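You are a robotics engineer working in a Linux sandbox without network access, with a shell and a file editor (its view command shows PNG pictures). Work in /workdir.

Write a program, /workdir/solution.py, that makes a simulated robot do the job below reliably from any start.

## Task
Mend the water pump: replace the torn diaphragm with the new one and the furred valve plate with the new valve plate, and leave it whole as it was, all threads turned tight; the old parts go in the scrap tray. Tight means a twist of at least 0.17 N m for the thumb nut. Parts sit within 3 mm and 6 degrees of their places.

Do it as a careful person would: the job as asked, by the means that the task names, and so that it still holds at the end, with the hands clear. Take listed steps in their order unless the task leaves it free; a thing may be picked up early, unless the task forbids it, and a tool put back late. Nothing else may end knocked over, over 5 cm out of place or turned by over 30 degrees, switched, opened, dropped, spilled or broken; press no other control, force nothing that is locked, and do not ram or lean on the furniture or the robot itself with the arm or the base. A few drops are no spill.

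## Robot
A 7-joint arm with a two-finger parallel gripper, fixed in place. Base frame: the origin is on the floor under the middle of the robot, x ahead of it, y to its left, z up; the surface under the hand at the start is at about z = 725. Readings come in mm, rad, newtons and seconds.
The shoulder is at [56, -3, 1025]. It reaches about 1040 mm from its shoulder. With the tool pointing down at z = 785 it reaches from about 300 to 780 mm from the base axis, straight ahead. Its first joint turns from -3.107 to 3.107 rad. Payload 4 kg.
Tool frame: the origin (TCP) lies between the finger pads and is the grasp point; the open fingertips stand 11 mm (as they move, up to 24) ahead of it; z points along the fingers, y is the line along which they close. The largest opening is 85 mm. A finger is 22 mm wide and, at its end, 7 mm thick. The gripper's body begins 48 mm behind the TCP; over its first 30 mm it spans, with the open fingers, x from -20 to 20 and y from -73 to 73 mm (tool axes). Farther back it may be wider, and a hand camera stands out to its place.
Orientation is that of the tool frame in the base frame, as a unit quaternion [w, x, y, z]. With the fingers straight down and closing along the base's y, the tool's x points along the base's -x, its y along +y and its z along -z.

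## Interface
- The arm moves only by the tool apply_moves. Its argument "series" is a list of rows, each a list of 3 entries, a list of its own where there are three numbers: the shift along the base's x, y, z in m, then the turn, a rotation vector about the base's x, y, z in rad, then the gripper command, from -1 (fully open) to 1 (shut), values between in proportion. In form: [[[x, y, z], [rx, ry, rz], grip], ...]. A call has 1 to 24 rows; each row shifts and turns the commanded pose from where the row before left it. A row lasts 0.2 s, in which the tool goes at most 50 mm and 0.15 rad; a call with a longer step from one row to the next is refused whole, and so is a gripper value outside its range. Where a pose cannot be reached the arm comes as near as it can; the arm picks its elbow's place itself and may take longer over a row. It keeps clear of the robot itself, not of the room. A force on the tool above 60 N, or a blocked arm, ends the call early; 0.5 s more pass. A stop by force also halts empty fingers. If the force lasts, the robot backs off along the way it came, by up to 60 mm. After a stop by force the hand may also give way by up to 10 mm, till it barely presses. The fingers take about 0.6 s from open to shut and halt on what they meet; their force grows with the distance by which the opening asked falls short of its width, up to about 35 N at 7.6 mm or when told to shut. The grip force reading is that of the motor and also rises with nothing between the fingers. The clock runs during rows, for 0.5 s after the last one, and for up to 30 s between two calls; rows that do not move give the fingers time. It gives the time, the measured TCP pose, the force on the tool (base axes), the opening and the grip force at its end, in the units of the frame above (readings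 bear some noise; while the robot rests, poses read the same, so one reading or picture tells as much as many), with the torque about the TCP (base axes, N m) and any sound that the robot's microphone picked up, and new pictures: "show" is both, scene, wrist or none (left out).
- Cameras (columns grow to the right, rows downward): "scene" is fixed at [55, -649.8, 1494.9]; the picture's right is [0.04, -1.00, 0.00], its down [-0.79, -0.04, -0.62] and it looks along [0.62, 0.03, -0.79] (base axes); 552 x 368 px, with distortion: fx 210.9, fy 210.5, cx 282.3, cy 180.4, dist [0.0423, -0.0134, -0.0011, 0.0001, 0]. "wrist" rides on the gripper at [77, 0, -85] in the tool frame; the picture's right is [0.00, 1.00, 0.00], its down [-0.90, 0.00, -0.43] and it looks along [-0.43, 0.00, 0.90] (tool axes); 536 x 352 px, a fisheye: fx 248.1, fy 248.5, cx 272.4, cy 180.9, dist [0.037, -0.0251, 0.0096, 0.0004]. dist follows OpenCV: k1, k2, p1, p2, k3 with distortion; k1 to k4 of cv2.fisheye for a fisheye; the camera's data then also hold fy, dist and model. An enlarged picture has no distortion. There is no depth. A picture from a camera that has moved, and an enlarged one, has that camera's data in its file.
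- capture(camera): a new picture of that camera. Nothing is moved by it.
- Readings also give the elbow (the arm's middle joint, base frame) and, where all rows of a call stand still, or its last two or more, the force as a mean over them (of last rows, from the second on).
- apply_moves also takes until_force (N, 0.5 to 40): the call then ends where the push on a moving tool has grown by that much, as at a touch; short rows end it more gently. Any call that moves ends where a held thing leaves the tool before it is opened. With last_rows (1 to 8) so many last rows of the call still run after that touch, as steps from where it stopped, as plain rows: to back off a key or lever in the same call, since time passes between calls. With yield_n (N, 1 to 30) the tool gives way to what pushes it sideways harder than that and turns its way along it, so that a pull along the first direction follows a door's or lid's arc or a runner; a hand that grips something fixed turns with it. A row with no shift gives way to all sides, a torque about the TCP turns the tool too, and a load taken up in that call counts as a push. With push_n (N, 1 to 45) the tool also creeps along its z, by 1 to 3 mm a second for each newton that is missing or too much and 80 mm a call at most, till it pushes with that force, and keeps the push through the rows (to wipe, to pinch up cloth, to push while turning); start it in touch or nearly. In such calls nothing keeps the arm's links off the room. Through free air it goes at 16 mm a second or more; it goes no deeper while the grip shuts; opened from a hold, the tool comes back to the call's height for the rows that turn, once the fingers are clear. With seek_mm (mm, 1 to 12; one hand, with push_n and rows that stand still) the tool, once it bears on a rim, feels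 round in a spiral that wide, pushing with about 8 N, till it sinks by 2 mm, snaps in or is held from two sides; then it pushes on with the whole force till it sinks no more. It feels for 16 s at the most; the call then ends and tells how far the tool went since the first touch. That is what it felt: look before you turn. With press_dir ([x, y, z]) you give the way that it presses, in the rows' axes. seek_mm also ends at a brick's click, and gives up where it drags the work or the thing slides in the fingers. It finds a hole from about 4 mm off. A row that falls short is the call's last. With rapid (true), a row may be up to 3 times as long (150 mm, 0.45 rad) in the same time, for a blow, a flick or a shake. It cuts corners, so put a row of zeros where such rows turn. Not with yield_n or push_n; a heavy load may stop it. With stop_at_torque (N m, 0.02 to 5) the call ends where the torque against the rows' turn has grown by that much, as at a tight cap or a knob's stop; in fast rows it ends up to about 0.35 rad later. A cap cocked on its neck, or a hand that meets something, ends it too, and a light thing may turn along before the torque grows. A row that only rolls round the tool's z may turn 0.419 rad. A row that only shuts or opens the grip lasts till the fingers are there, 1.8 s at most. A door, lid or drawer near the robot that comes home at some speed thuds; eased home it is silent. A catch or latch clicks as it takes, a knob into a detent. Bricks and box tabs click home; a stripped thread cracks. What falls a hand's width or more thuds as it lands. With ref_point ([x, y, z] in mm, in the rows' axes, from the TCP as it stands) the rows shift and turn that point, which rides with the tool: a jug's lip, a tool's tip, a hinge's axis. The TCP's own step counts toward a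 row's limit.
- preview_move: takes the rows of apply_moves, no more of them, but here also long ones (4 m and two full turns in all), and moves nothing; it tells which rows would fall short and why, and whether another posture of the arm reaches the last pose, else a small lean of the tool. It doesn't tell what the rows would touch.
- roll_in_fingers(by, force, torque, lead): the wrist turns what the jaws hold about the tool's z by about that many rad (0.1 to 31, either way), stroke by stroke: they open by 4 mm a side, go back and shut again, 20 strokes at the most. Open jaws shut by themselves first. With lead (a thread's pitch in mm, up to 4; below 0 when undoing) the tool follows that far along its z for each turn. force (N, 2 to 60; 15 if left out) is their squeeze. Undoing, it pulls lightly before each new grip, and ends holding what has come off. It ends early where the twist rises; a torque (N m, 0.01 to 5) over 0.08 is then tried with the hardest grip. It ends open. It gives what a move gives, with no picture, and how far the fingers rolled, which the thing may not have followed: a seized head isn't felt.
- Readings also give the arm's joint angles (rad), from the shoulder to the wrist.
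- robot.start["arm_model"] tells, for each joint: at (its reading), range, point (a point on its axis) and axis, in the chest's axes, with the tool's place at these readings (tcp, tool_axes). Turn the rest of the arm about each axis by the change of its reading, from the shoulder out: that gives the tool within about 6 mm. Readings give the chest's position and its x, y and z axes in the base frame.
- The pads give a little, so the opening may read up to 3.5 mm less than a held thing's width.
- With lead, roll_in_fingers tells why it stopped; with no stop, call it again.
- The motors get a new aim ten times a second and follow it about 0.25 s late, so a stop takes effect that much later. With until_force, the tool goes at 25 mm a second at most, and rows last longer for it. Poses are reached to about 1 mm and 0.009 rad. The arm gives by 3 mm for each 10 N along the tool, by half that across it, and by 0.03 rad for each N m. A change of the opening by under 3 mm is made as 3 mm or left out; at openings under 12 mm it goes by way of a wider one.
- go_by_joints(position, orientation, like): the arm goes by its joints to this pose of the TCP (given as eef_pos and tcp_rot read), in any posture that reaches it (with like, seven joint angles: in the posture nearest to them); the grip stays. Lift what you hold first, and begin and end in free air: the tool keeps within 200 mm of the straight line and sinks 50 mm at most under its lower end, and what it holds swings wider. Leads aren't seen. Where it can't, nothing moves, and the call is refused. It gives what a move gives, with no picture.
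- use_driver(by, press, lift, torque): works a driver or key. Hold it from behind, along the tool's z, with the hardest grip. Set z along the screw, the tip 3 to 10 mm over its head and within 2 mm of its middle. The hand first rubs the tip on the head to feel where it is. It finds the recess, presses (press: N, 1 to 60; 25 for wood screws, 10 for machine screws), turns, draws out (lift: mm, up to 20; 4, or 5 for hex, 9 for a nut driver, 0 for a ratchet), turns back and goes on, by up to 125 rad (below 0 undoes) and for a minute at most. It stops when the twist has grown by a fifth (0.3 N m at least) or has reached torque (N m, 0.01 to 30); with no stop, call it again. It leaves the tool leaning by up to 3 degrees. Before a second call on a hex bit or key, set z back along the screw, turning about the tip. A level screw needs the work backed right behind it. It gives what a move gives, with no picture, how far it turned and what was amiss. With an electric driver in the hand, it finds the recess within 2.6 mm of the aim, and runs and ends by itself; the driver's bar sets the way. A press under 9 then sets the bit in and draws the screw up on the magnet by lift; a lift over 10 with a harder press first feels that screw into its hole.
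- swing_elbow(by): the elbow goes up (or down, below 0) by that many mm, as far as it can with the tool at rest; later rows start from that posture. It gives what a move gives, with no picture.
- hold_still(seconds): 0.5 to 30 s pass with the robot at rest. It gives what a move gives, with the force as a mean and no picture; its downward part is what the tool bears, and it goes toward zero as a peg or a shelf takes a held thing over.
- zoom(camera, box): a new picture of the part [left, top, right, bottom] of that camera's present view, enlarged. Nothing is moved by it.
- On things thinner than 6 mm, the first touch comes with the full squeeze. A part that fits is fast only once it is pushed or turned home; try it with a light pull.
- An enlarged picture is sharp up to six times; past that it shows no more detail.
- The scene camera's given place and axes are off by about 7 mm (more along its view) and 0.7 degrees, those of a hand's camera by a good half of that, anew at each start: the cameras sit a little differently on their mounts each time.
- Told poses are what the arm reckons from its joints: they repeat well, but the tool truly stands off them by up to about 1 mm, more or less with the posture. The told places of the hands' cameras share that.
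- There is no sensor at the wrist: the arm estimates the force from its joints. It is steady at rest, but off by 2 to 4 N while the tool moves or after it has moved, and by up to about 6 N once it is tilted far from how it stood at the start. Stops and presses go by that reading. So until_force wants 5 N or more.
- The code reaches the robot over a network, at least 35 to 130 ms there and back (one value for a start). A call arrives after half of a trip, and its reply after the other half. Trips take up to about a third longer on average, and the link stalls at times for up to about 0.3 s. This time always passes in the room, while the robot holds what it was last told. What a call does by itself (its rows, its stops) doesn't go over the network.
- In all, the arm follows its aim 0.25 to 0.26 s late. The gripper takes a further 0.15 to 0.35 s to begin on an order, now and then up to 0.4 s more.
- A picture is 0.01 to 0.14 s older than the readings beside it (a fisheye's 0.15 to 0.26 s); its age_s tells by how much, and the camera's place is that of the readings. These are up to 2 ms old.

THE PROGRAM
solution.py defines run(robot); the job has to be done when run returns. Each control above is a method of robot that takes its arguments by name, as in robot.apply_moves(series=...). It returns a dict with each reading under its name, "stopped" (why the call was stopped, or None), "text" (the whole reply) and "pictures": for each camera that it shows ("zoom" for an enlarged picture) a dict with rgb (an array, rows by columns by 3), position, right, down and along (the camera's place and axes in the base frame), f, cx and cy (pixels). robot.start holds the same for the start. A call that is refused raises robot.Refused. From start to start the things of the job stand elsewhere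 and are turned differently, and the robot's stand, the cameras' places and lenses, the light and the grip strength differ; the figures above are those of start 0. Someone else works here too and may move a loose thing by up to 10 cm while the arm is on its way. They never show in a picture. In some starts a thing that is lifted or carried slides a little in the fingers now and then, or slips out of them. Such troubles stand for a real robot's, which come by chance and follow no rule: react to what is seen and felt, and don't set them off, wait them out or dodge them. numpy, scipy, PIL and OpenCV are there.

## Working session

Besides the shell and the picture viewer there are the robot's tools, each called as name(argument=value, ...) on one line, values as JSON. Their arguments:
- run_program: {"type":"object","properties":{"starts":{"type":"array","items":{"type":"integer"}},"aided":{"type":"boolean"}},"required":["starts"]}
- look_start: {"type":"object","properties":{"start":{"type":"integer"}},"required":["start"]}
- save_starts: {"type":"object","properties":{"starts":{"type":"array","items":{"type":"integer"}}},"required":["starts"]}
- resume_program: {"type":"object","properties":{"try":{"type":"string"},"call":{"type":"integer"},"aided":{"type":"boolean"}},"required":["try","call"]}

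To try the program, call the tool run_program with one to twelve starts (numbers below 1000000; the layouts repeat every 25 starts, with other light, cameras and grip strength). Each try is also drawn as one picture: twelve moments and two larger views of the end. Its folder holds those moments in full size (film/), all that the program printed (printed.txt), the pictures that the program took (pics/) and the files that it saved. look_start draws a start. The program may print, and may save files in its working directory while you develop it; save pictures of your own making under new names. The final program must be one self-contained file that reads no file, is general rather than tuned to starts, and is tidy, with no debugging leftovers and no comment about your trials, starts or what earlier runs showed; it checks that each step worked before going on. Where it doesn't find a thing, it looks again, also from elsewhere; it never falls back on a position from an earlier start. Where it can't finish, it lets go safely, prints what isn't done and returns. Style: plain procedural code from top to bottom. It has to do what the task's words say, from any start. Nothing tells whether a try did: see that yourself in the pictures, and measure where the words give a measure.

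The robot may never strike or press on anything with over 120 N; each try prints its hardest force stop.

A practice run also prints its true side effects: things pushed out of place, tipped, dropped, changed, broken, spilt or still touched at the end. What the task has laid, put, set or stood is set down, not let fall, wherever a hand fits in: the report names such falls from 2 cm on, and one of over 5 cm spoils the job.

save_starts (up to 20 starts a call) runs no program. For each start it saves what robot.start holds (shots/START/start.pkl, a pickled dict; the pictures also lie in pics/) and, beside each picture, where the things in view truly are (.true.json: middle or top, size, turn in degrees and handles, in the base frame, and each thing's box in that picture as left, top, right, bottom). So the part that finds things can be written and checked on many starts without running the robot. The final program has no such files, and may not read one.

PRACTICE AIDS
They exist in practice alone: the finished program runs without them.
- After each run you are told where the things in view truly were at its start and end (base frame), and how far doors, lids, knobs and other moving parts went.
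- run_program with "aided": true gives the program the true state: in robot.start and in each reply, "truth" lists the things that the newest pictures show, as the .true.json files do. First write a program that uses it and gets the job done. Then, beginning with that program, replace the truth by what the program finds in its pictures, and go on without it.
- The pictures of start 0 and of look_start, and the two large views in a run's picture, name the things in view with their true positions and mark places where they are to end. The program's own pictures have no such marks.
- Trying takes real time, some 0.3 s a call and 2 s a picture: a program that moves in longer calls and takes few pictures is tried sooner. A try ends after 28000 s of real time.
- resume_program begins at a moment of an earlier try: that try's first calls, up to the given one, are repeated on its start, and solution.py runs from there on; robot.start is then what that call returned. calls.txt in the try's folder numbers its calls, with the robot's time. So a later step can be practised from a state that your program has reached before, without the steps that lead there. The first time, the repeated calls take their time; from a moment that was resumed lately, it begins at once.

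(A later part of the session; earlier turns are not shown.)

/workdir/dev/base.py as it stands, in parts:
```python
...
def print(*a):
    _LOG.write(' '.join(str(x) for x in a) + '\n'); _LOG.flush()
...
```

```bash
cd /workdir && cat src/d_see.py
```

```text
# ----------------------------------------------------------------- looking

def wrist_view(picture):
    view = view_of(picture, arm.mount)
    view.hand = view.told @ np.linalg.inv(arm.camera)
    view.screens = placed(hand_shape(arm.opening), view.hand)
    return view


def wide_view(camera="wrist"):
    picture = arm.robot.capture(camera=camera)["pictures"][camera]
    return wrist_view(picture) if camera == "wrist" else view_of(picture)


def close_view(point, radius, camera="wrist"):
    """An enlarged picture of what lies within `radius` of the point."""
    lens = arm.robot.start["pictures"][camera]
    frame = arm.hand @ arm.camera @ arm.mount if camera == "wrist" else view_of(lens).frame
    ray = unit(point - frame[:3, 3])
    sides = unit(np.cross(ray, frame[:3, :2].T))
    pixels = project(lens, frame, point + radius * np.concatenate([sides, -sides]))
    size = np.array(lens["rgb"].shape[1::-1])
    low = np.clip(pixels.min(0), 0, size - 24)
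    high = np.clip(pixels.max(0), low + 24, size)
    box = [int(edge) for edge in (*low, *high)]
    picture = arm.robot.zoom(camera=camera, box=box)["pictures"]["zoom"]
    return wrist_view(picture) if camera == "wrist" else view_of(picture)


def look_at(point, aside, away, above):
    """Face the point with the hand's camera from so far away and above; tell whether it can.

    With `aside` 0 the camera is beyond the point, and with half a turn on the robot's side.
    """
    eye = point + away * level(bearing(point - SHOULDER) + aside) + UP * above
    outward = bearing(eye - SHOULDER)
    hands = np.array([downward(outward + aside, lean) for aside in np.arange(-1.5, 1.6, 0.5)
                      for lean in np.arange(-0.2, 0.9, 0.1)])
    hands[:, :3, 3] = eye - hands[:, :3, :3] @ arm.camera[:3, 3]
    past_fingers = unit(arm.camera[:3, 2] + UP)
    costs = strain(hands) + 8 * (1 - hands[:, :3, :3] @ past_fingers @ unit(point - eye))
    costs[gaps(hands, body(hand_shape(WIDEST)), body(obstacles())) < 15] = np.inf
    if costs.min() > 2:
        return False
    travel(hands[costs.argmin()], WIDEST)
    return True


def tints(rgb):
    """Redness, yellowness and brightness of each pixel, against those of the table."""
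    colours = cv2.blur(rgb.astype(np.float32), (3, 3))
    red, green, blue = np.moveaxis(np.log(colours + 8), -1, 0)
    result = np.stack([red - green, green - blue, green], -1) - room.tint
    return np.where(colours.max(-1, keepdims=True) > 40, result, np.nan)


def coloured_like(thing, rgb):
    hue, spread, least = thing.colour
    red, yellow, _ = np.moveaxis(tints(rgb), -1, 0)
    return np.float32((np.abs(np.arctan2(yellow, red) - hue) < spread)
                      & (np.hypot(red, yellow) > least))


def unglinted(view, thing, slope):
    """For brass on its side, the view with more heed to colour than to glints and shadows."""
    if thing.colour is not BRASS or abs(slope - TURN / 4) > 1.4:
        return view
    rgb = view.picture["rgb"]
    brush = cv2.getStructuringElement(cv2.MORPH_ELLIPSE, (21, 21))
    return Record(**{**vars(view), "gradients": gradients(rgb, 1.5, dimming=0.8),
                     "paint": cv2.morphologyEx(coloured_like(thing, rgb), cv2.MORPH_CLOSE, brush)})


def colour_scores(view, thing, points):
    """How much of the thing's colour shows round each point of a level grid."""
    known = np.zeros(view.picture["rgb"].shape[:2], np.float32)
    for other in others(*riders(thing)):
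        pixels = project(view.picture, view.frame, apply(other.pose, other.skin))
        cv2.fillConvexPoly(known, cv2.convexHull(np.int32(pixels)), 1)
    known = seen_at(view, known, points)
    match = coloured_like(thing, seen_at(view, view.picture["rgb"], points))
    share, unexplained = (cv2.GaussianBlur(match * weight, (0, 0), thing.patch / 3 / CELL)
                          for weight in (1, 1 - 0.9 * known))
    return (share > 0.12) * (np.minimum(unexplained, 0.25) + 0.25 * unexplained)


def ring_scores(view, points):
    """How clearly a disc, on the table or on the pump, shows at each point of a level grid."""
    plan_view = seen_at(view, view.picture["rgb"], points)
    cosines, sines = np.moveaxis(edge_field(*gradients(plan_view, 0.8, 1)), -1, 0)
    x, y, _ = np.moveaxis(grid(NONE, 48, CELL), -1, 0)
    twice, scores = 2 * np.arctan2(y, x), 0
    for radius in (DISC_RADIUS, 1.35 * DISC_RADIUS):
        ring = np.exp(-((np.hypot(x, y) - radius) / CELL) ** 2)
        match = (cv2.filter2D(cosines, -1, ring * np.cos(twice))
                 + cv2.filter2D(sines, -1, ring * np.sin(twice))) / ring.sum()
        scores = np.maximum(scores, 3 * (match - 0.45))
    for known in (other for other in others() if other.disc):
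        scores[off_sight(centre(known), view.frame[:3, 3], points) < 15] = 0
    return scores


def off_sight(place, eye, points):
    """How far the place lies from the lines of sight to the points."""
    return length(np.cross(place - eye, unit(points - eye)))


def peaks(scores, points, apart, count):
    """The points that score best, some way apart."""
    found = []
    while scores.max() > 0 and len(found) < count:
        found.append(points[np.unravel_index(scores.argmax(), scores.shape)])
        scores = scores * (length(points - found[-1]) > apart)
    return found


def spins(thing, coarseness=4.0):
    """Turns about the thing's own axis, `coarseness` mm apart at its rim."""
    return np.array([pose(turn=UP * angle)
                     for angle in np.arange(0, thing.period + 1e-6, coarseness / thing.radius)])


def at_rest(thing, frame, eye):
    """Mend a fitted pose by how the thing must rest: in a stance of its own, on something."""
    middle = apply(frame, thing.middle)
    for slope in (0, thing.lying, np.pi):
        if abs(slope - tilt(frame)) < 2.5 / thing.radius:
            turn = unit(np.cross(UP, frame[:3, 2])) * (slope - tilt(frame))
            frame = pose(middle, turn) @ pose(-middle) @ frame
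    if thing.colour is BRASS and tilt(frame) < 0.04 and room.head.on:
        for seat in (room.pump.pose @ stud_seat(stud, THREAD_LENGTH) for stud in range(4)):
            perch = apply(seat, thing.middle)
            if off_sight(perch, eye, middle) < 2.5 and length(perch - middle) < 25:
                return seat
    points = apply(frame, thing.skin)
    feet = points[points[:, 2] < points[:, 2].min() + 1.5]
    shifts = unit(middle - eye) * np.arange(-15, 15, 0.3)[:, None]
    free = distance(obstacles(thing), feet + shifts[:, None]).min(1) > 0
    return shifted(frame, min(shifts[1:][free[:-1] & ~free[1:]], key=length, default=NONE))


def refresh(thing, view=None, reach=12):
    """Fit the thing anew near where it was; tell whether it is there."""
    view = view or close_view(centre(thing), 0.9 * thing.radius + reach + 3)
    view = unglinted(view, thing, tilt(thing.pose))
    stances = [[shifted(thing.pose, NONE, UP * aside / thing.radius) for aside in (0, -5, 5)]]
    if thing.fresh:
        stances += [thing.pose @ way_up @ spins(thing) for way_up in (np.eye(4), overturned(thing))]
    fit = max((best_fit(view, whole_shape(thing), guesses, reach,
                        LOOSE if askew(thing) else STANDING, solids_of(others(*riders(thing))), 2)
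               for guesses in stances), key=lambda fit: fit.merit)
    if fit.share < thing.sure - thing.doubt:
        return False
    put(thing, at_rest(thing, fit.pose, view.frame[:3, 3]) if askew(thing) else fit.pose)
    return True


def resting(thing, turn, height, eye, point):
    """The thing, so turned, resting at that height with its middle on the line of sight."""
    around = apply(turn, thing.skin - thing.middle)
    along = (height - around[:, 2].min() - eye[2]) / (point - eye)[2]
    return pose(eye + along * (point - eye)) @ turn @ pose(-thing.middle)


def plausible(view, thing, frame):
    """Whether the thing could be there: not in the air, in another, or just one like it."""
    eye, middle = view.frame[:3, 3], apply(frame, thing.middle)
    twins = [other for other in others() if other.width == thing.width
             and off_sight(centre(other), eye, middle) < 7
             and (other.name == thing.name or other.on is not room.pump)]
    if thing.disc:
        face = seen_at(view, view.picture["rgb"], apply(frame, grid(thing.middle, 20, 1.0)))
        twins += [other for other in room.things if other.fresh and other is not thing
                  and coloured_like(other, face).mean() > 0.15]
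        if abs(unit(middle - eye) @ frame[:3, 2]) < 0.35:  # edge on, it looks like any line
            return False
    return not twins and -7 < distance(obstacles(), apply(frame, thing.skin)).min() < 6


def fits_at(thing, point, anyhow):
    """Fits of the thing along the line of sight to the point: upright, or lying anyhow."""
    view = close_view(point, (1.5 if anyhow else 1.1) * thing.radius + 25)
    eye = view.frame[:3, 3]
    ray = np.linspace(eye, point, 200)
    heights = [room.table]
    for hit in ray[distance(obstacles(), ray) < 0][:1]:
        heights += [hit[2] - 5, hit[2] + 20] if anyhow and hit[2] > room.table + 30 else []
    nearby = solids_of(other for other in others()
                       if length(ray - centre(other)).min() < other.radius + thing.radius)
    propped = np.arange(0.3, 1.3, 0.3)
    fits = []
    for slopes in ([0], [np.pi], [thing.lying], propped, np.pi - propped)[:5 if anyhow else 1]:
        if len(slopes) > 1 and not nearby and any(fit.share > 0.6 for fit in fits):
            break
        turns = [pose(turn=UP * heading) @ pose(turn=[slope, 0, 0]) @ spin
                 for slope in slopes for spin in spins(thing, 14 if slope else 4)
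                 for heading in np.arange(0, TURN, 0.22 / (np.sin(slope) + 0.02))]
        for height in heights:
            fit = best_fit(unglinted(view, thing, slopes[0]), thing.shape,
                           [resting(thing, turn, height, eye, point) for turn in turns],
                           min(24, 1.2 * thing.radius), FALLEN if anyhow else STANDING, nearby)
            if fit.share > thing.sure + 0.03:
                fit.pose = at_rest(thing, fit.pose, eye) if anyhow else fit.pose
                fits += [fit] if plausible(view, thing, fit.pose) else []
    return fits


def shows_from_nearer(thing):
    """Whether a closer look bears out where the thing was found; if not, the hand goes back."""
    place, start = centre(thing), arm.aim
    for aside in (1.7, -1.7):
        if look_at(place, aside, 50, 260) and refresh(thing):
            return True
    travel(start)
    return False


def find(thing, near, anyhow):
    """Search the table for a thing, from above `near` and then from all round.

    One that may lie anyhow is taken as found once it has shown in the same place twice.
    """
    was, thing.pose, thing.on = thing.pose, None, None
    sightings, near = [near], np.array([near[0], near[1], room.table])
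    likelihood = room.top * np.exp(-length(room.cells - near) / (1000 if was is None else 250))
    for aside, away, count in ((np.pi, 60, 4), (-1.7, 190, 6), (1.7, 190, 9),
                               (0, 90, 25), (np.pi, 230, 25), (-2.4, 120, 25)):
        if not look_at(near, aside, away, 350):
            continue
        view, points, earlier = wide_view(), room.cells + thing.middle, np.array(sightings)
        scores = colour_scores(view, thing, points)
        if thing.disc and any(other.fresh for other in others()):
            scores += ring_scores(view, points)
        for point in peaks(scores * likelihood, points, 0.8 * thing.patch + 8, count):
            fits = fits_at(thing, point, anyhow)
            if not fits:
                continue
            found = max(fits, key=lambda fit: fit.merit).pose
            thing.pose = found if was is None else was
            put(thing, min(found @ alike(thing),
                           key=lambda option: length(turn_between(option, thing.pose))))
            sightings.append(centre(thing))
            if not anyhow or length(earlier - centre(thing)).min() < 4 or shows_from_nearer(thing):
                return
            thing.pose = None
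    raise Stuck(f"the {thing.name} is nowhere to be seen")


def find_moved_pump():
    pump, place = room.pump, centre(room.pump)
    for aside in (np.pi, 1.7, -1.7):
        if look_at(place, aside, 80, 330):
            guesses = [shifted(pump.pose, shift, UP * angle) for angle in np.arange(-0.6, 0.7, 0.1)
                       for shift in grid(NONE, 80, 80).reshape(-1, 3)]
            fit = best_fit(close_view(place, 220), whole_shape(pump), guesses, 40, STANDING)
            if fit.share > pump.sure:
                put(pump, fit.pose)
                return
    raise Stuck("the pump is nowhere to be seen")


def find_again(thing):
    """Search, from higher up, for a thing that did not show where it was."""
    place, base = centre(thing), thing.on
    if thing is room.pump:
        find_moved_pump()
    else:
        find(thing, place, thing is not room.tray)
    if length(centre(thing) - place) < 3:
        thing.on, thing.doubt = base, min(0.18, thing.doubt + 0.06)


def alike(thing):
    """The turns about its own axis that leave the thing looking the same."""
    count = round(TURN / thing.period) if thing.period else 24
    return np.array([pose(turn=UP * TURN * k / count) for k in range(count)])


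# ------------------------------------------------------ getting to know the room

def set_table(height):
    room.table = height
    room.furniture = [prism(3000, (height - 200, height), edged=False)]


def spot_pump(camera):
    """Places where this camera may be seeing the pump, best first."""
    pump = room.pump
    view = wide_view(camera)
    points = grid(SHOULDER * (1, 1, 0) + UP * (room.table + FLANGE_TOP + BLOCK_TOP), 900, CELL)
    in_reach = np.abs(length((points - SHOULDER)[..., :2]) - 580) < 300
    fits = []
    for point in peaks(colour_scores(view, pump, points) * in_reach, points, 32, 9):
        close = close_view(point - UP * 35, 105, camera)
        foot = pose(point - UP * (FLANGE_TOP + BLOCK_TOP))
        fits.append(best_fit(close, whole_shape(pump), [foot @ spin for spin in spins(pump, 9)],
                             24, (10, 10, 10, 0.015, 0.015, 0.1)))
        if fits[-1].share > 0.5:
            break
    return sorted((fit for fit in fits if fit.share > 0.25), key=lambda fit: -fit.share)


def find_pump():
    """Find the pump with the hand's camera, first where the scene camera suggests."""
    outward = bearing(arm.hand[:3, 3] - SHOULDER)
    places = [fit.pose[:3, 3] for fit in spot_pump("scene")[:2]]
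    places += [SHOULDER + 580 * level(outward + aside) for aside in (0, 0.7, -0.7, 1.4, -1.4)]
    for x, y, _ in places:
        place = np.array([x, y, room.table])
        if look_at(place, np.pi, 90, 420):
            for fit in spot_pump("wrist")[:1]:
                if fit.share > room.pump.sure:
                    put(room.pump, pose(fit.pose[:3, 3], UP * bearing(fit.pose[:3, 0])))
                    return
    raise Stuck("the pump is nowhere to be seen")


def feel_height():
    """Touch the top of the pump head, to learn the table's height; tell whether it was met."""
    top = apply(room.pump.pose, UP * (FLANGE_TOP + BLOCK_TOP))
    travel(downward(bearing(top - SHOULDER), 0, top + UP * (fingertip(16) + 28)), 16)
    touches = []
    for step in (2.5, 1.0, 1.0, 1.0):
        if rise(top[2] + fingertip(16) - 20 - arm.aim[2, 3], step, until_force=6):
            break
        touches.append(arm.hand[2, 3] - fingertip(16))
        rise(4)
        if len(touches) > 1 and abs(touches[-1] - touches[-2]) < 1:
            put(room.pump, shifted(room.pump.pose, UP * (touches[-1] - top[2])))
            set_table(room.pump.pose[2, 3])
            return True
    return False


def calibrate():
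    """Learn from pictures all round the pump how the camera sits; tell whether they agree."""
    pump, shape = room.pump, whole_shape(room.pump)
    top = apply(pump.pose, UP * STUD_TOP)
    views, seen = [], []
    for k, aside in enumerate((-2.5, -1.25, 0, 1.25, 2.5)):
        hand = downward(bearing(top - SHOULDER) + aside, 0, top + UP * (65, 80)[k % 2])
        travel(raised(hand @ pose([-25, (20, -25)[k % 2], 0]), 0), WIDEST)
        follow([arm.aim])
        view = close_view(top, 66)
        fit = best_fit(view, shape, [shifted(pump.pose, UP * up) for up in (-6, 0, 6)], 22,
                       (6, 6, 6, 0.02, 0.02, 0.04))
        if fit.share > pump.sure:
            views.append(view)
            seen.append(np.linalg.inv(view.frame) @ fit.pose)
    if len(views) < 4:
        return False
    marks = np.array([[*corner * STUD_OFFSET, z] for corner in CORNERS for z in (60, 140)])

    def guess(values):
        return shifted(pump.pose, [*values[6:8], 0], UP * values[8]), pose(values[:3], values[3:6])

    def disagreement(values):
        frame, mount = guess(values)
        return np.concatenate([50 * values[3:6]] + [
            (apply(view.told @ mount @ sight, marks) - apply(frame, marks)).ravel()
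            for view, sight in zip(views, seen)])

    frame, mount = guess(least_squares(disagreement, np.zeros(9), loss="soft_l1").x)
    for view in views:
        view.frame = view.told @ mount
    fit = fine_pose(views, shape, frame, (3, 3, 0, 0, 0, 0.03),
                    camera_play=(3, 3, 3, 0.01, 0.01, 0.01), widths=(1.5, 0.8))
    if fit.share < pump.sure:
        return False
    put(pump, fit.pose)
    arm.mount = mount @ fit.mount
    return True


def measure_pump():
    for _ in range(3):
        find_pump()
        if feel_height() and calibrate():
            return
    raise Stuck("the pump could not be measured")


def map_table():
    """Map where the table is bare, and note the leaflet that leans behind the work."""
    foot = room.pump.pose[:3, 3]
    outward = level(bearing(foot - SHOULDER))
    room.cells = grid(foot, 550, CELL)
    from_pump = length(room.cells - foot)
    bare, paper = np.zeros((2, *from_pump.shape), bool)
    for aim, aside, away in ((-140, 0, 50), (100, np.pi, 100)):
        if look_at(foot + aim * outward, aside, away, 400):
            view = wide_view()
            seen = tints(seen_at(view, view.picture["rgb"], room.cells))
            usual = np.nanmedian(seen[(from_pump > 110) & (from_pump < 190)], axis=0)
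            room.tint = room.tint + usual
            seen -= usual
            bare |= (length(seen[..., :2]) < 0.11) & (seen[..., 2] > -0.8)
            paper |= (length(seen[..., :2] + (0.14, 0.19)) < 0.13) & (seen[..., 2] > 0.1)
    bare = largest_patch(cv2.medianBlur(np.uint8(bare), 5))
    if bare.sum() * CELL ** 2 < 250 ** 2:
        raise Stuck("no bare table is to be seen")
    room.space = CELL * cv2.distanceTransform(np.uint8(bare), cv2.DIST_L2, 5)
    room.top = hull(bare)
    paper = np.uint8(paper & (from_pump > 100) & ((room.cells - foot) @ outward > -50))
    paper = cv2.morphologyEx(paper, cv2.MORPH_CLOSE, np.ones((5, 5), np.uint8))
    leaflet = largest_patch(paper)
    if leaflet.sum() * CELL ** 2 > 120 ** 2:
        room.top &= ~hull(note_leaflet(leaflet, bearing(outward)))


def largest_patch(mask):
    _, labels = cv2.connectedComponents(mask, connectivity=4)
    return labels == 1 + np.bincount(labels.ravel(), minlength=2)[1:].argmax()


def hull(mask):
    filled = np.zeros(mask.shape, np.uint8)
    return cv2.fillConvexPoly(filled, cv2.convexHull(cv2.findNonZero(np.uint8(mask))), 1) > 0


def note_leaflet(mask, outward):
    """Stand a leaning board on the straight near edge of the mask; give its cells."""
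    points = room.cells[mask]
    lines = []
    for angle in outward + np.arange(-0.8, 0.8, 0.01):
        counts, bounds = np.histogram(points @ level(angle), np.arange(0, 1500, 2 * CELL))
        steps = counts[2:] - 3 * counts[:-2]
        lines.append((steps.max(), angle, bounds[steps.argmax() + 1]))
    _, angle, near = max(lines)
    behind, along = room.cells @ level(angle) - near, room.cells @ level(angle + TURN / 4)
    ends = np.percentile(along[mask & (behind > 0) & (behind < 25)], [0.5, 99.5])
    foot = near * level(angle) + ends.mean() * level(angle + TURN / 4) + UP * room.table
    room.furniture.append(prism((20, np.ptp(ends) / 2 + 10), (0, 300), (20, 0), corner=0.5,
                                frame=pose(foot, UP * angle) @ pose(turn=[0, 0.44, 0])))
    return mask & (behind > 0)


def fence_clutter():
    """Stand a box over what else is on the table, to be neither searched nor reached into."""
    strange = room.top & (room.space == 0) & (length(room.cells - centre(room.pump)) > 300)
    for thing in others():
        strange &= length(room.cells - centre(thing)) > thing.radius + 40
    strange = cv2.morphologyEx(np.uint8(strange), cv2.MORPH_OPEN, np.ones((5, 5), np.uint8))
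    strange = cv2.morphologyEx(strange, cv2.MORPH_CLOSE, np.ones((21, 21), np.uint8))
    for contour in cv2.findContours(strange, cv2.RETR_EXTERNAL, cv2.CHAIN_APPROX_SIMPLE)[0]:
        (column, row), size, degrees = cv2.minAreaRect(contour)
        if min(size) * CELL > 80 and cv2.contourArea(contour) > 0.4 * np.prod(size):
            middle = room.cells[0, 0] + CELL * np.array([column, row, 0])
            room.furniture.append(prism(np.array(size) * CELL / 2, (0, 100), corner=0.5,
                                        frame=pose(middle, UP * np.radians(degrees))))
    room.top &= distance(room.furniture, room.cells + UP * 10) > 0
```

```bash
cd /workdir && cat dev/build.sh; cat dev/harness.py 2>/dev/null | head -150; ls dev; ls runs | tail -30
```

```text
cd /workdir
if [ "$1" = final ]; then cat src/*.py > solution.py; else cat src/*.py dev/harness.py $2 > solution.py; fi
python3 -m py_compile solution.py


# ======================================================== development harness
import time as _time, pickle as _pickle, traceback as _tb
_LOG = open('log.txt', 'w'); _H = Record(depth=0, clock=0, calls=0, truth=[], pics=0, t0=_time.time(), picks=0, fits=[], drop=None, dropped=0, strokes=[], rolled=None)
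np.set_printoptions(precision=1, suppress=True, linewidth=200)
def wrapped(angle, period=TURN):
    return (angle + period / 2) % period - period / 2
def _log(*a):
    _LOG.write(f'{_H.clock:6.0f} #{_H.calls:<4}' + ' ' * _H.depth + ' '.join(str(x) for x in a) + '\n'); _LOG.flush()
class _Robot:
    def __init__(s, r): s.r = r; s.start = r.start; s.Refused = r.Refused; _H.truth = r.start.get('truth', [])
    def __getattr__(s, n):
        def call(**kw):
            r = getattr(s.r, n)(**kw); _H.calls += 1; _H.clock = r.get('clock', _H.clock); _H.truth = r.get('truth', _H.truth)
            _H.rolled = r.get('fingers rolled')
            if r.get('stopped') and 'as much as was asked' not in r['stopped'] and 'torque asked' not in r['stopped']: _log('!STOP', r['stopped'][:150], r.get('ft_force'))
            if 'as much as was asked' in str(r.get('stopped')): _H.fits.append(f"F{r['ft_force']}z{r['eef_pos'][2]}".replace(' ', ''))
            for k in r:
                if 'out of reach' in k: _log('!SHORT', r[k], r['joint angles'])
                if any(w in k for w in ('sound', 'heard', 'microphone', 'thud')): _log('!SOUND', k, r[k])
            if 'ft_force' in r and length(np.array(r['ft_force'])) > 16: _log('!FORCE', r['ft_force'], r['eef_pos'])
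            for p in r.get('pictures', {}).values(): p['call'] = _H.calls
            return r
        return call
def _true(thing):
    if thing.pose is None: return 'nopose'
    name = {'pump': 'pump motor', 'scrap tray': 'scrap'}.get(thing.name, thing.name); c = centre(thing)
    ts = [t for t in _H.truth if t['name'] == name]
    s = f'at{c} tilt{np.degrees(tilt(thing.pose)):.0f}'
    if not ts: return s
    t = min(ts, key=lambda t: length(np.array(t.get('centre', t.get('top'))) - c)); e = c - t.get('centre', t.get('top'))
    y = np.degrees(wrapped(bearing(thing.pose[:3, 0]) - np.radians(t['yaw']), thing.period)) if thing.period else 0
    return s + f" err{e} dyaw{y:.1f} truetilt{t.get('tilt')}"
def _fmt(x):
    if isinstance(x, Record): return getattr(x, 'name', None) or (f'fit{x.share:.2f}' if hasattr(x, 'share') else '')
    if isinstance(x, (float, np.floating)): return f'{x:.2f}'
    if isinstance(x, (bool, np.bool_, int, str)): return str(x)
    if isinstance(x, np.ndarray) and x.shape == (3,): return str(x)
    if isinstance(x, list) and len(x) < 14: return '[' + ' '.join(_fmt(y) for y in x) + ']'
    return ''
def _hand():
    return f'hand{arm.hand[:3, 3]} lean{180 - np.degrees(tilt(arm.hand)):.0f} j7={arm.roll:.2f}/{posture(arm.hand).roll:.2f} w={arm.opening}'
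def _wrap(name, enter=False, extra=None):
    f = globals()[name]
    def g(*a, **k):
        if enter: _log('>', name, *[_fmt(x) for x in a])
        _H.depth += 1; t = _time.time(); n = len(_H.fits)
        try: r = f(*a, **k)
        except Exception as e: _H.depth -= 1; _log('<', name, 'RAISED', repr(e), _hand()); raise
        _H.depth -= 1
        th = [x for x in a if isinstance(x, Record) and hasattr(x, 'name')]
        _log('<' if enter else '-', name, *[_fmt(x) for x in a], '=', _fmt(r), *([_true(th[0])] if th and name not in ('plan', 'fits_at', 'sightings') else []), extra(r, *a) if extra else '', '' if enter else ' '.join(x if k == 0 or name != 'fits_at' else x[2:5] for k, x in enumerate(_H.fits[n:])), f'{_time.time() - t:.0f}s' if _time.time() - t > 6 else '')
        return r
    globals()[name] = g
_best_fit = best_fit
def best_fit(view, *a, **k):
    r = _best_fit(view, *a, **k); _H.fits.append(f"q{r.share:.2f}@{view.picture.get('call')}")
    with open('fits.pkl', 'ab') as f: _pickle.dump((view.picture.get('call'), view.frame, arm.opening, a[0], a[1][:1], a[2:], k, r, _H.truth), f)
    return r
def _plan_info(r, thing, place):
    if not r: return 'NONE'
    a, b = thing.pose @ r.grasp, r.goal @ r.grasp
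    return f'lean {180 - np.degrees(tilt(a)):.0f}>{180 - np.degrees(tilt(b)):.0f} roll {posture(a).roll:.1f}>{posture(b).roll:.1f} goal{r.goal[:3, 3]}'
for _n in ('find_pump', 'find', 'take_off', 'move', 'scrap', 'put_on', 'pick', 'bring', 'set_aside', 'find_again', 'withdraw', 'release', 'nudge', 'make_room'): _wrap(_n, True)
def _strokes(*a):
    s = ' '.join(_H.strokes); _H.strokes = []; return 'STROKES ' + s
for _n in ('unscrew', 'tighten'): _wrap(_n, True, _strokes)
for _n in ('spot_pump', 'fits_at', 'refresh', 'sits', 'is_down', 'check_hold', 'shows_from_nearer'): _wrap(_n)
def _nut_here():
    ts = [t for t in _H.truth if t['name'] == 'thumb nut' and length(np.array(t['centre'])[:2] - arm.hand[:2, 3]) < 12]
    return [(t['centre'][2], t['yaw']) for t in ts]
_wrap('bears_twist', extra=lambda r: f'{_H.rolled} {_nut_here()}')
_roll = roll
def roll(o, by):
    r = _roll(o, by)
    if o == 0: _H.strokes.append(f'{np.sign(by) * r:.1f}{_nut_here()}'.replace(' ', '').replace('.0,', ',').replace('.0)', ')').replace('[', '').replace(']', ''))
    return r
_unwind = unwind
def unwind():
    _log('!UNWIND', _hand()); _unwind()
for _n in ('lower', 'take_hold', 'lift'): _wrap(_n, extra=lambda r, *a: _hand())
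_plan = plan
def plan(thing, place):
    t = _time.time(); r = _plan(thing, place); s = _plan_info(r, thing, place)
    if s[:12] != getattr(_H, 'last', '')[:12] or _time.time() - t > 8: _log('- plan', thing.name, f'slope{np.degrees(tilt(place.frames[0])):.0f}', s, f'{_time.time() - t:.0f}s')
    _H.last = s
    return r
_wrap('feel_height', extra=lambda r: f'table {room.table:.1f}')
_wrap('calibrate', extra=lambda r: f'{_true(room.pump)} mount {arm.mount[:3, 3]} {np.degrees(turn_between(np.eye(4), arm.mount)) * 10}')
def _map_info(r):
    im = np.dstack([np.clip(room.space * 2, 0, 255), room.top * 100, (distance(room.furniture[1:], room.cells + UP * 10) < 0) * 255]).astype(np.uint8); cv2.imwrite('map.png', im)
    return [(s.frame[:3, 3], s.half, round(np.degrees(bearing(s.frame[:3, 0])))) for s in room.furniture[1:]], [(t['centre'], t['yaw']) for t in _H.truth if t['name'] == 'leaflet']
_wrap('fence_clutter', extra=_map_info)
_run = run
def run(robot):
    try: _run(_Robot(robot))
    except Exception: _log(_tb.format_exc()); print('CRASH', _tb.format_exc()[-300:])
    _log('END', f'{_time.time() - _H.t0:.0f}s real')
after.sh
base.py
build.sh
cl.sh
e1.py
e2.py
e3.py
e4.py
e5.py
e6.py
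e7.py
ed.py
fix.pkl
harness.py
lg.sh
mont.py
mounts.pkl
off.py
stat.py
t1.py
t10.py
t11.py
t12.py
t13.py
t14.py
t15.py
t16.py
t17.py
t18.py
t19.py
t2.py
t20.py
t21.py
t22.py
t23.py
t24.py
t25.py
t26.py
t27.py
t28.py
t3.py
t4.py
t5.py
t6.py
t7.py
t8.py
t9.py
tail.sh
v0.py
v1.py
verify.py
x_drop.py
x_flip.py
x_reach.py
x_short.py
x_stretch.py
x_tight.py
027_start256
027_start257
027_start258
027_start259
028_start12
028_start13
028_start14
028_start15
028_start16
028_start17
028_start18
028_start19
028_start20
028_start21
028_start22
028_start23
029_start1019
029_start1120
029_start1221
029_start1323
029_start24
029_start312
029_start413
029_start514
029_start615
029_start716
029_start817
029_start918
030_start24
030_start413
```

```bash
cd /workdir && cat > solution.py <<'EOF'
def run(robot):
    s = robot.start
    print({k: s[k] for k in s if k not in ('pictures', 'text', 'arm_model', 'truth')})
    r = robot.apply_moves(series=[[[0, 0, 0.0039], [0, 0, 0], 1.0]] * 14, until_force=15, show="both")
    print(r['text'][:900])
    for t in r.get('truth', []):
        if 'pump' in t['name']:
            print(t)
EOF
ls runs/029_start24 | head; ls runs/029_start24/pics | sed -n 1,200p | tr '\n' ' ' | cut -c1-1500
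```

```text
calls.txt
film
film.png
pics
printed.txt
solution.py
000_scene.json 000_scene.png 000_wrist.json 000_wrist.png 001_scene.json 001_scene.png 002_zoom.json 002_zoom.png 005_wrist.json 005_wrist.png 006_zoom.json 006_zoom.png 018_zoom.json 018_zoom.png 023_zoom.json 023_zoom.png 027_zoom.json 027_zoom.png 032_zoom.json 032_zoom.png 035_zoom.json 035_zoom.png 039_wrist.json 039_wrist.png 042_wrist.json 042_wrist.png 044_wrist.json 044_wrist.png 045_zoom.json 045_zoom.png 047_wrist.json 047_wrist.png 048_zoom.json 048_zoom.png 051_wrist.json 051_wrist.png 052_zoom.json 052_zoom.png 055_zoom.json 055_zoom.png 096_zoom.json 096_zoom.png 099_zoom.json 099_zoom.png 106_zoom.json 106_zoom.png 110_zoom.json 110_zoom.png 144_zoom.json 144_zoom.png 148_zoom.json 148_zoom.png 158_zoom.json 158_zoom.png 162_zoom.json 162_zoom.png 196_zoom.json 196_zoom.png 199_zoom.json 199_zoom.png 205_zoom.json 205_zoom.png 209_zoom.json 209_zoom.png 237_zoom.json 237_zoom.png 241_zoom.json 241_zoom.png 250_zoom.json 250_zoom.png 253_zoom.json 253_zoom.png 259_zoom.json 259_zoom.png 263_wrist.json 263_wrist.png 264_zoom.json 264_zoom.png 268_zoom.json 268_zoom.png 271_zoom.json 271_zoom.png 278_zoom.json 278_zoom.png 283_zoom.json 283_zoom.png 292_zoom.json 292_zoom.png 295_zoom.json 295_zoom.png 297_zoom.json 297_zoom.png 303_zoom.json 303_zoom.png 307_zoom.json 307_zoom.png 308_zoom.json 308_zoom.png 316_zoom.json 316_zoom.png 319_zoom.json 319_zoom.png 321_zoom.json 321_zoom.png 328_zoom.json 328_zoom.png 332_zoom.json 332_zoom.png 333_zoom.json 333_zoom
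```

resume_program(try="029_start24", call=217, aided=true)

```text
start 24: the program ran to its end; ended at 592 s after 1 calls; force stops 0; side effects: none; picture: runs/031_start24/film.png
truly, at the start (base frame, mm): new diaphragm middle [304.0, -649.0, 730.0], turned 45.0 degrees; new valve plate middle [99.0, -523.0, 731.0], turned 32.0 degrees; pump head middle [258.0, -499.0, 832.0], turned -135.0 degrees; thumb nut middle [258.0, -456.0, 852.0], turned -135.0 degrees; thumb nut middle [301.0, -499.0, 852.0], turned -135.0 degrees; thumb nut middle [216.0, -499.0, 852.0], turned -135.0 degrees; thumb nut middle [258.0, -541.0, 852.0], turned -135.0 degrees; scrap top [46.0, -711.0, 729.0], turned -135.0 degrees; pump motor middle [258.0, -499.0, 788.0], turned -135.0 degrees
truly, at the end (base frame, mm): new diaphragm middle [304.0, -649.0, 730.0], turned 45.0 degrees; new valve plate middle [99.0, -523.0, 731.0], turned 32.0 degrees; pump head middle [258.0, -498.0, 832.0], turned -134.0 degrees; thumb nut middle [385.0, -373.0, 737.0], turned 10.0 degrees; thumb nut middle [456.0, -456.0, 737.0], turned 42.0 degrees; thumb nut middle [468.0, -372.0, 737.0], turned 47.0 degrees; thumb nut middle [430.0, -536.0, 737.0], turned -17.0 degrees; scrap top [46.0, -711.0, 729.0], turned -135.0 degrees; pump motor middle [257.0, -498.0, 788.0], turned -134.0 degrees; scrap tray middle [46.0, -711.0, 739.0], turned -135.0 degrees; leaflet middle [408.0, -819.0, 858.0], turned -136.0 degrees
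{'stopped': None, 'clock': 589.0, 'eef_pos': [257.3, -498.2, 864.0], 'tcp_rot': [0.001, 0.927, -0.375, 0.0], 'ft_force': [-1.0, 0.1, 0.4], 'ft_torque': [-0.08, -0.22, 0.0], 'grip_width': 33.9, 'grasp_force': 44.7, 'joint angles': [-1.637, 0.874, -0.846, 1.424, 0.684, 1.15, -0.08], 'elbow': [32.0, -318.0, 1299.0], 'chest position': [-0.2, -0.1, 1024.8], 'chest axes': [[1.0, 0.0, 0.0], [0.0, 1.0, 0.0], [0.0, 0.0, 1.0]], '2.21 times; it has an f, cx and cy of its own': ''}
clock: 591.8
eef_pos: [256.8, -497.7, 911.7]
tcp_rot: [0.002, 0.927, -0.375, 0.0]
ft_force: [-0.7, 0.4, -1.0]
ft_torque: [-0.09, -0.16, -0.02]
grip_width: 0.0
grasp_force: 35.7
joint angles: [-1.641, 0.812, -0.867, 1.365, 0.627, 1.246, -0.037]
elbow: [30.9, -301.0, 1318.1]
joints allow a turn about the tool's z of: [4.189, -3.491]
chest position: [-0.2, -0.1, 1024.8]
chest axes: [[1.0, 0.0, 0.0], [0.0, 1.0, 0.0], [0.0, 0.0, 1.0]]
stopped in row 13: the held thing left the tool; the commanded pose is now the measured one
{'name': 'pump head', 'centre': [258.0, -498.0, 832.0], 'size': [103.0, 78.0, 50.0], 'yaw': -134.0, 'tilt': 0, 'foot_top_z': [807.0, 857.0]}
{'name': 'pump motor', 'centre': [257.0, -498.0, 788.0], 'size': [150.0, 110.0, 126.0], 'yaw': -134.0, 'tilt': 0, 'foot_top_z': [725.0, 851.0]}
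```

View /workdir/runs/031_start24/film.png

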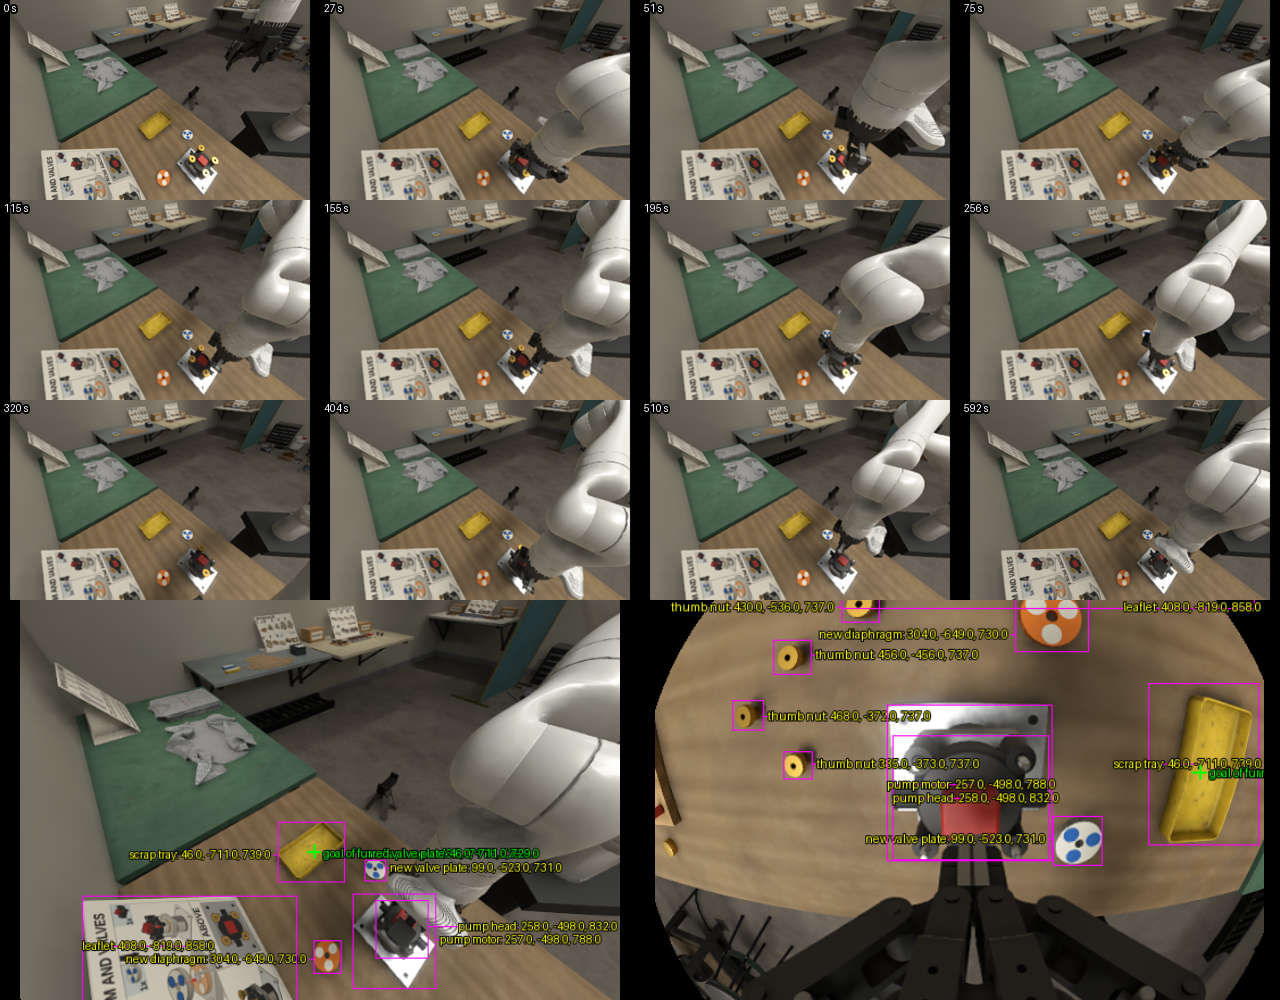

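```bash
cd /workdir && cat > solution.py <<'EOF'
def run(robot):
    for k in range(7):
        r = robot.apply_moves(series=[[[0, 0, 0.0039], [0, 0, 0], 1.0]] * 2, until_force=15, show="wrist")
        t = {t['name']: t for t in r.get('truth', [])}
        print(r['clock'], r['eef_pos'], r['ft_force'], r['grip_width'], r['stopped'],
              [(t[n]['centre'], t[n]['tilt']) for n in ('pump head', 'pump motor') if n in t])
EOF
```

```text
(no output)
```

resume_program(try="029_start24", call=217, aided=true)

```text
start 24: the program ran to its end; ended at 596 s after 7 calls; force stops 0; side effects: none; picture: runs/032_start24/film.png
truly, at the start (base frame, mm): new diaphragm middle [304.0, -649.0, 730.0], turned 45.0 degrees; new valve plate middle [99.0, -523.0, 731.0], turned 32.0 degrees; pump head middle [258.0, -499.0, 832.0], turned -135.0 degrees; thumb nut middle [258.0, -456.0, 852.0], turned -135.0 degrees; thumb nut middle [301.0, -499.0, 852.0], turned -135.0 degrees; thumb nut middle [216.0, -499.0, 852.0], turned -135.0 degrees; thumb nut middle [258.0, -541.0, 852.0], turned -135.0 degrees; scrap top [46.0, -711.0, 729.0], turned -135.0 degrees; pump motor middle [258.0, -499.0, 788.0], turned -135.0 degrees
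truly, at the end (base frame, mm): new diaphragm middle [304.0, -649.0, 730.0], turned 45.0 degrees; new valve plate middle [99.0, -523.0, 731.0], turned 32.0 degrees; pump head middle [257.0, -498.0, 832.0], turned -134.0 degrees; thumb nut middle [385.0, -373.0, 737.0], turned 10.0 degrees; thumb nut middle [456.0, -456.0, 737.0], turned 42.0 degrees; thumb nut middle [468.0, -372.0, 737.0], turned 47.0 degrees; thumb nut middle [430.0, -536.0, 737.0], turned -17.0 degrees; scrap top [46.0, -711.0, 729.0], turned -135.0 degrees; pump motor middle [257.0, -498.0, 788.0], turned -134.0 degrees; scrap tray middle [46.0, -711.0, 739.0], turned -135.0 degrees; leaflet middle [408.0, -819.0, 858.0], turned -136.0 degrees
589.9 [256.7, -498.1, 872.4] [-1.3, 0.5, -2.5] 33.9 None [([257.0, -498.0, 840.0], 0), ([257.0, -498.0, 788.0], 0)]
590.9 [256.6, -498.1, 880.3] [-0.7, 0.8, -2.9] 33.9 None [([257.0, -498.0, 848.0], 0), ([257.0, -498.0, 788.0], 0)]
591.9 [256.6, -498.1, 888.1] [-1.0, 0.9, -2.5] 33.9 None [([257.0, -498.0, 856.0], 0), ([257.0, -498.0, 788.0], 0)]
592.9 [256.5, -498.3, 895.7] [-0.9, 1.1, -1.8] 33.9 None [([257.0, -498.0, 864.0], 0), ([257.0, -498.0, 788.0], 0)]
594.0 [256.8, -498.0, 903.9] [-0.9, 1.0, -1.0] 0.0 stopped in row 2: the held thing left the tool; the commanded pose is now the measured one [([257.0, -498.0, 832.0], 0), ([257.0, -498.0, 788.0], 0)]
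595.0 [256.9, -497.7, 911.5] [-1.2, 2.1, -0.9] 0.0 None [([257.0, -498.0, 832.0], 0), ([257.0, -498.0, 788.0], 0)]
596.0 [256.9, -498.0, 919.6] [-1.3, 1.4, -0.6] 0.0 None [([257.0, -498.0, 832.0], 0), ([257.0, -498.0, 788.0], 0)]
```

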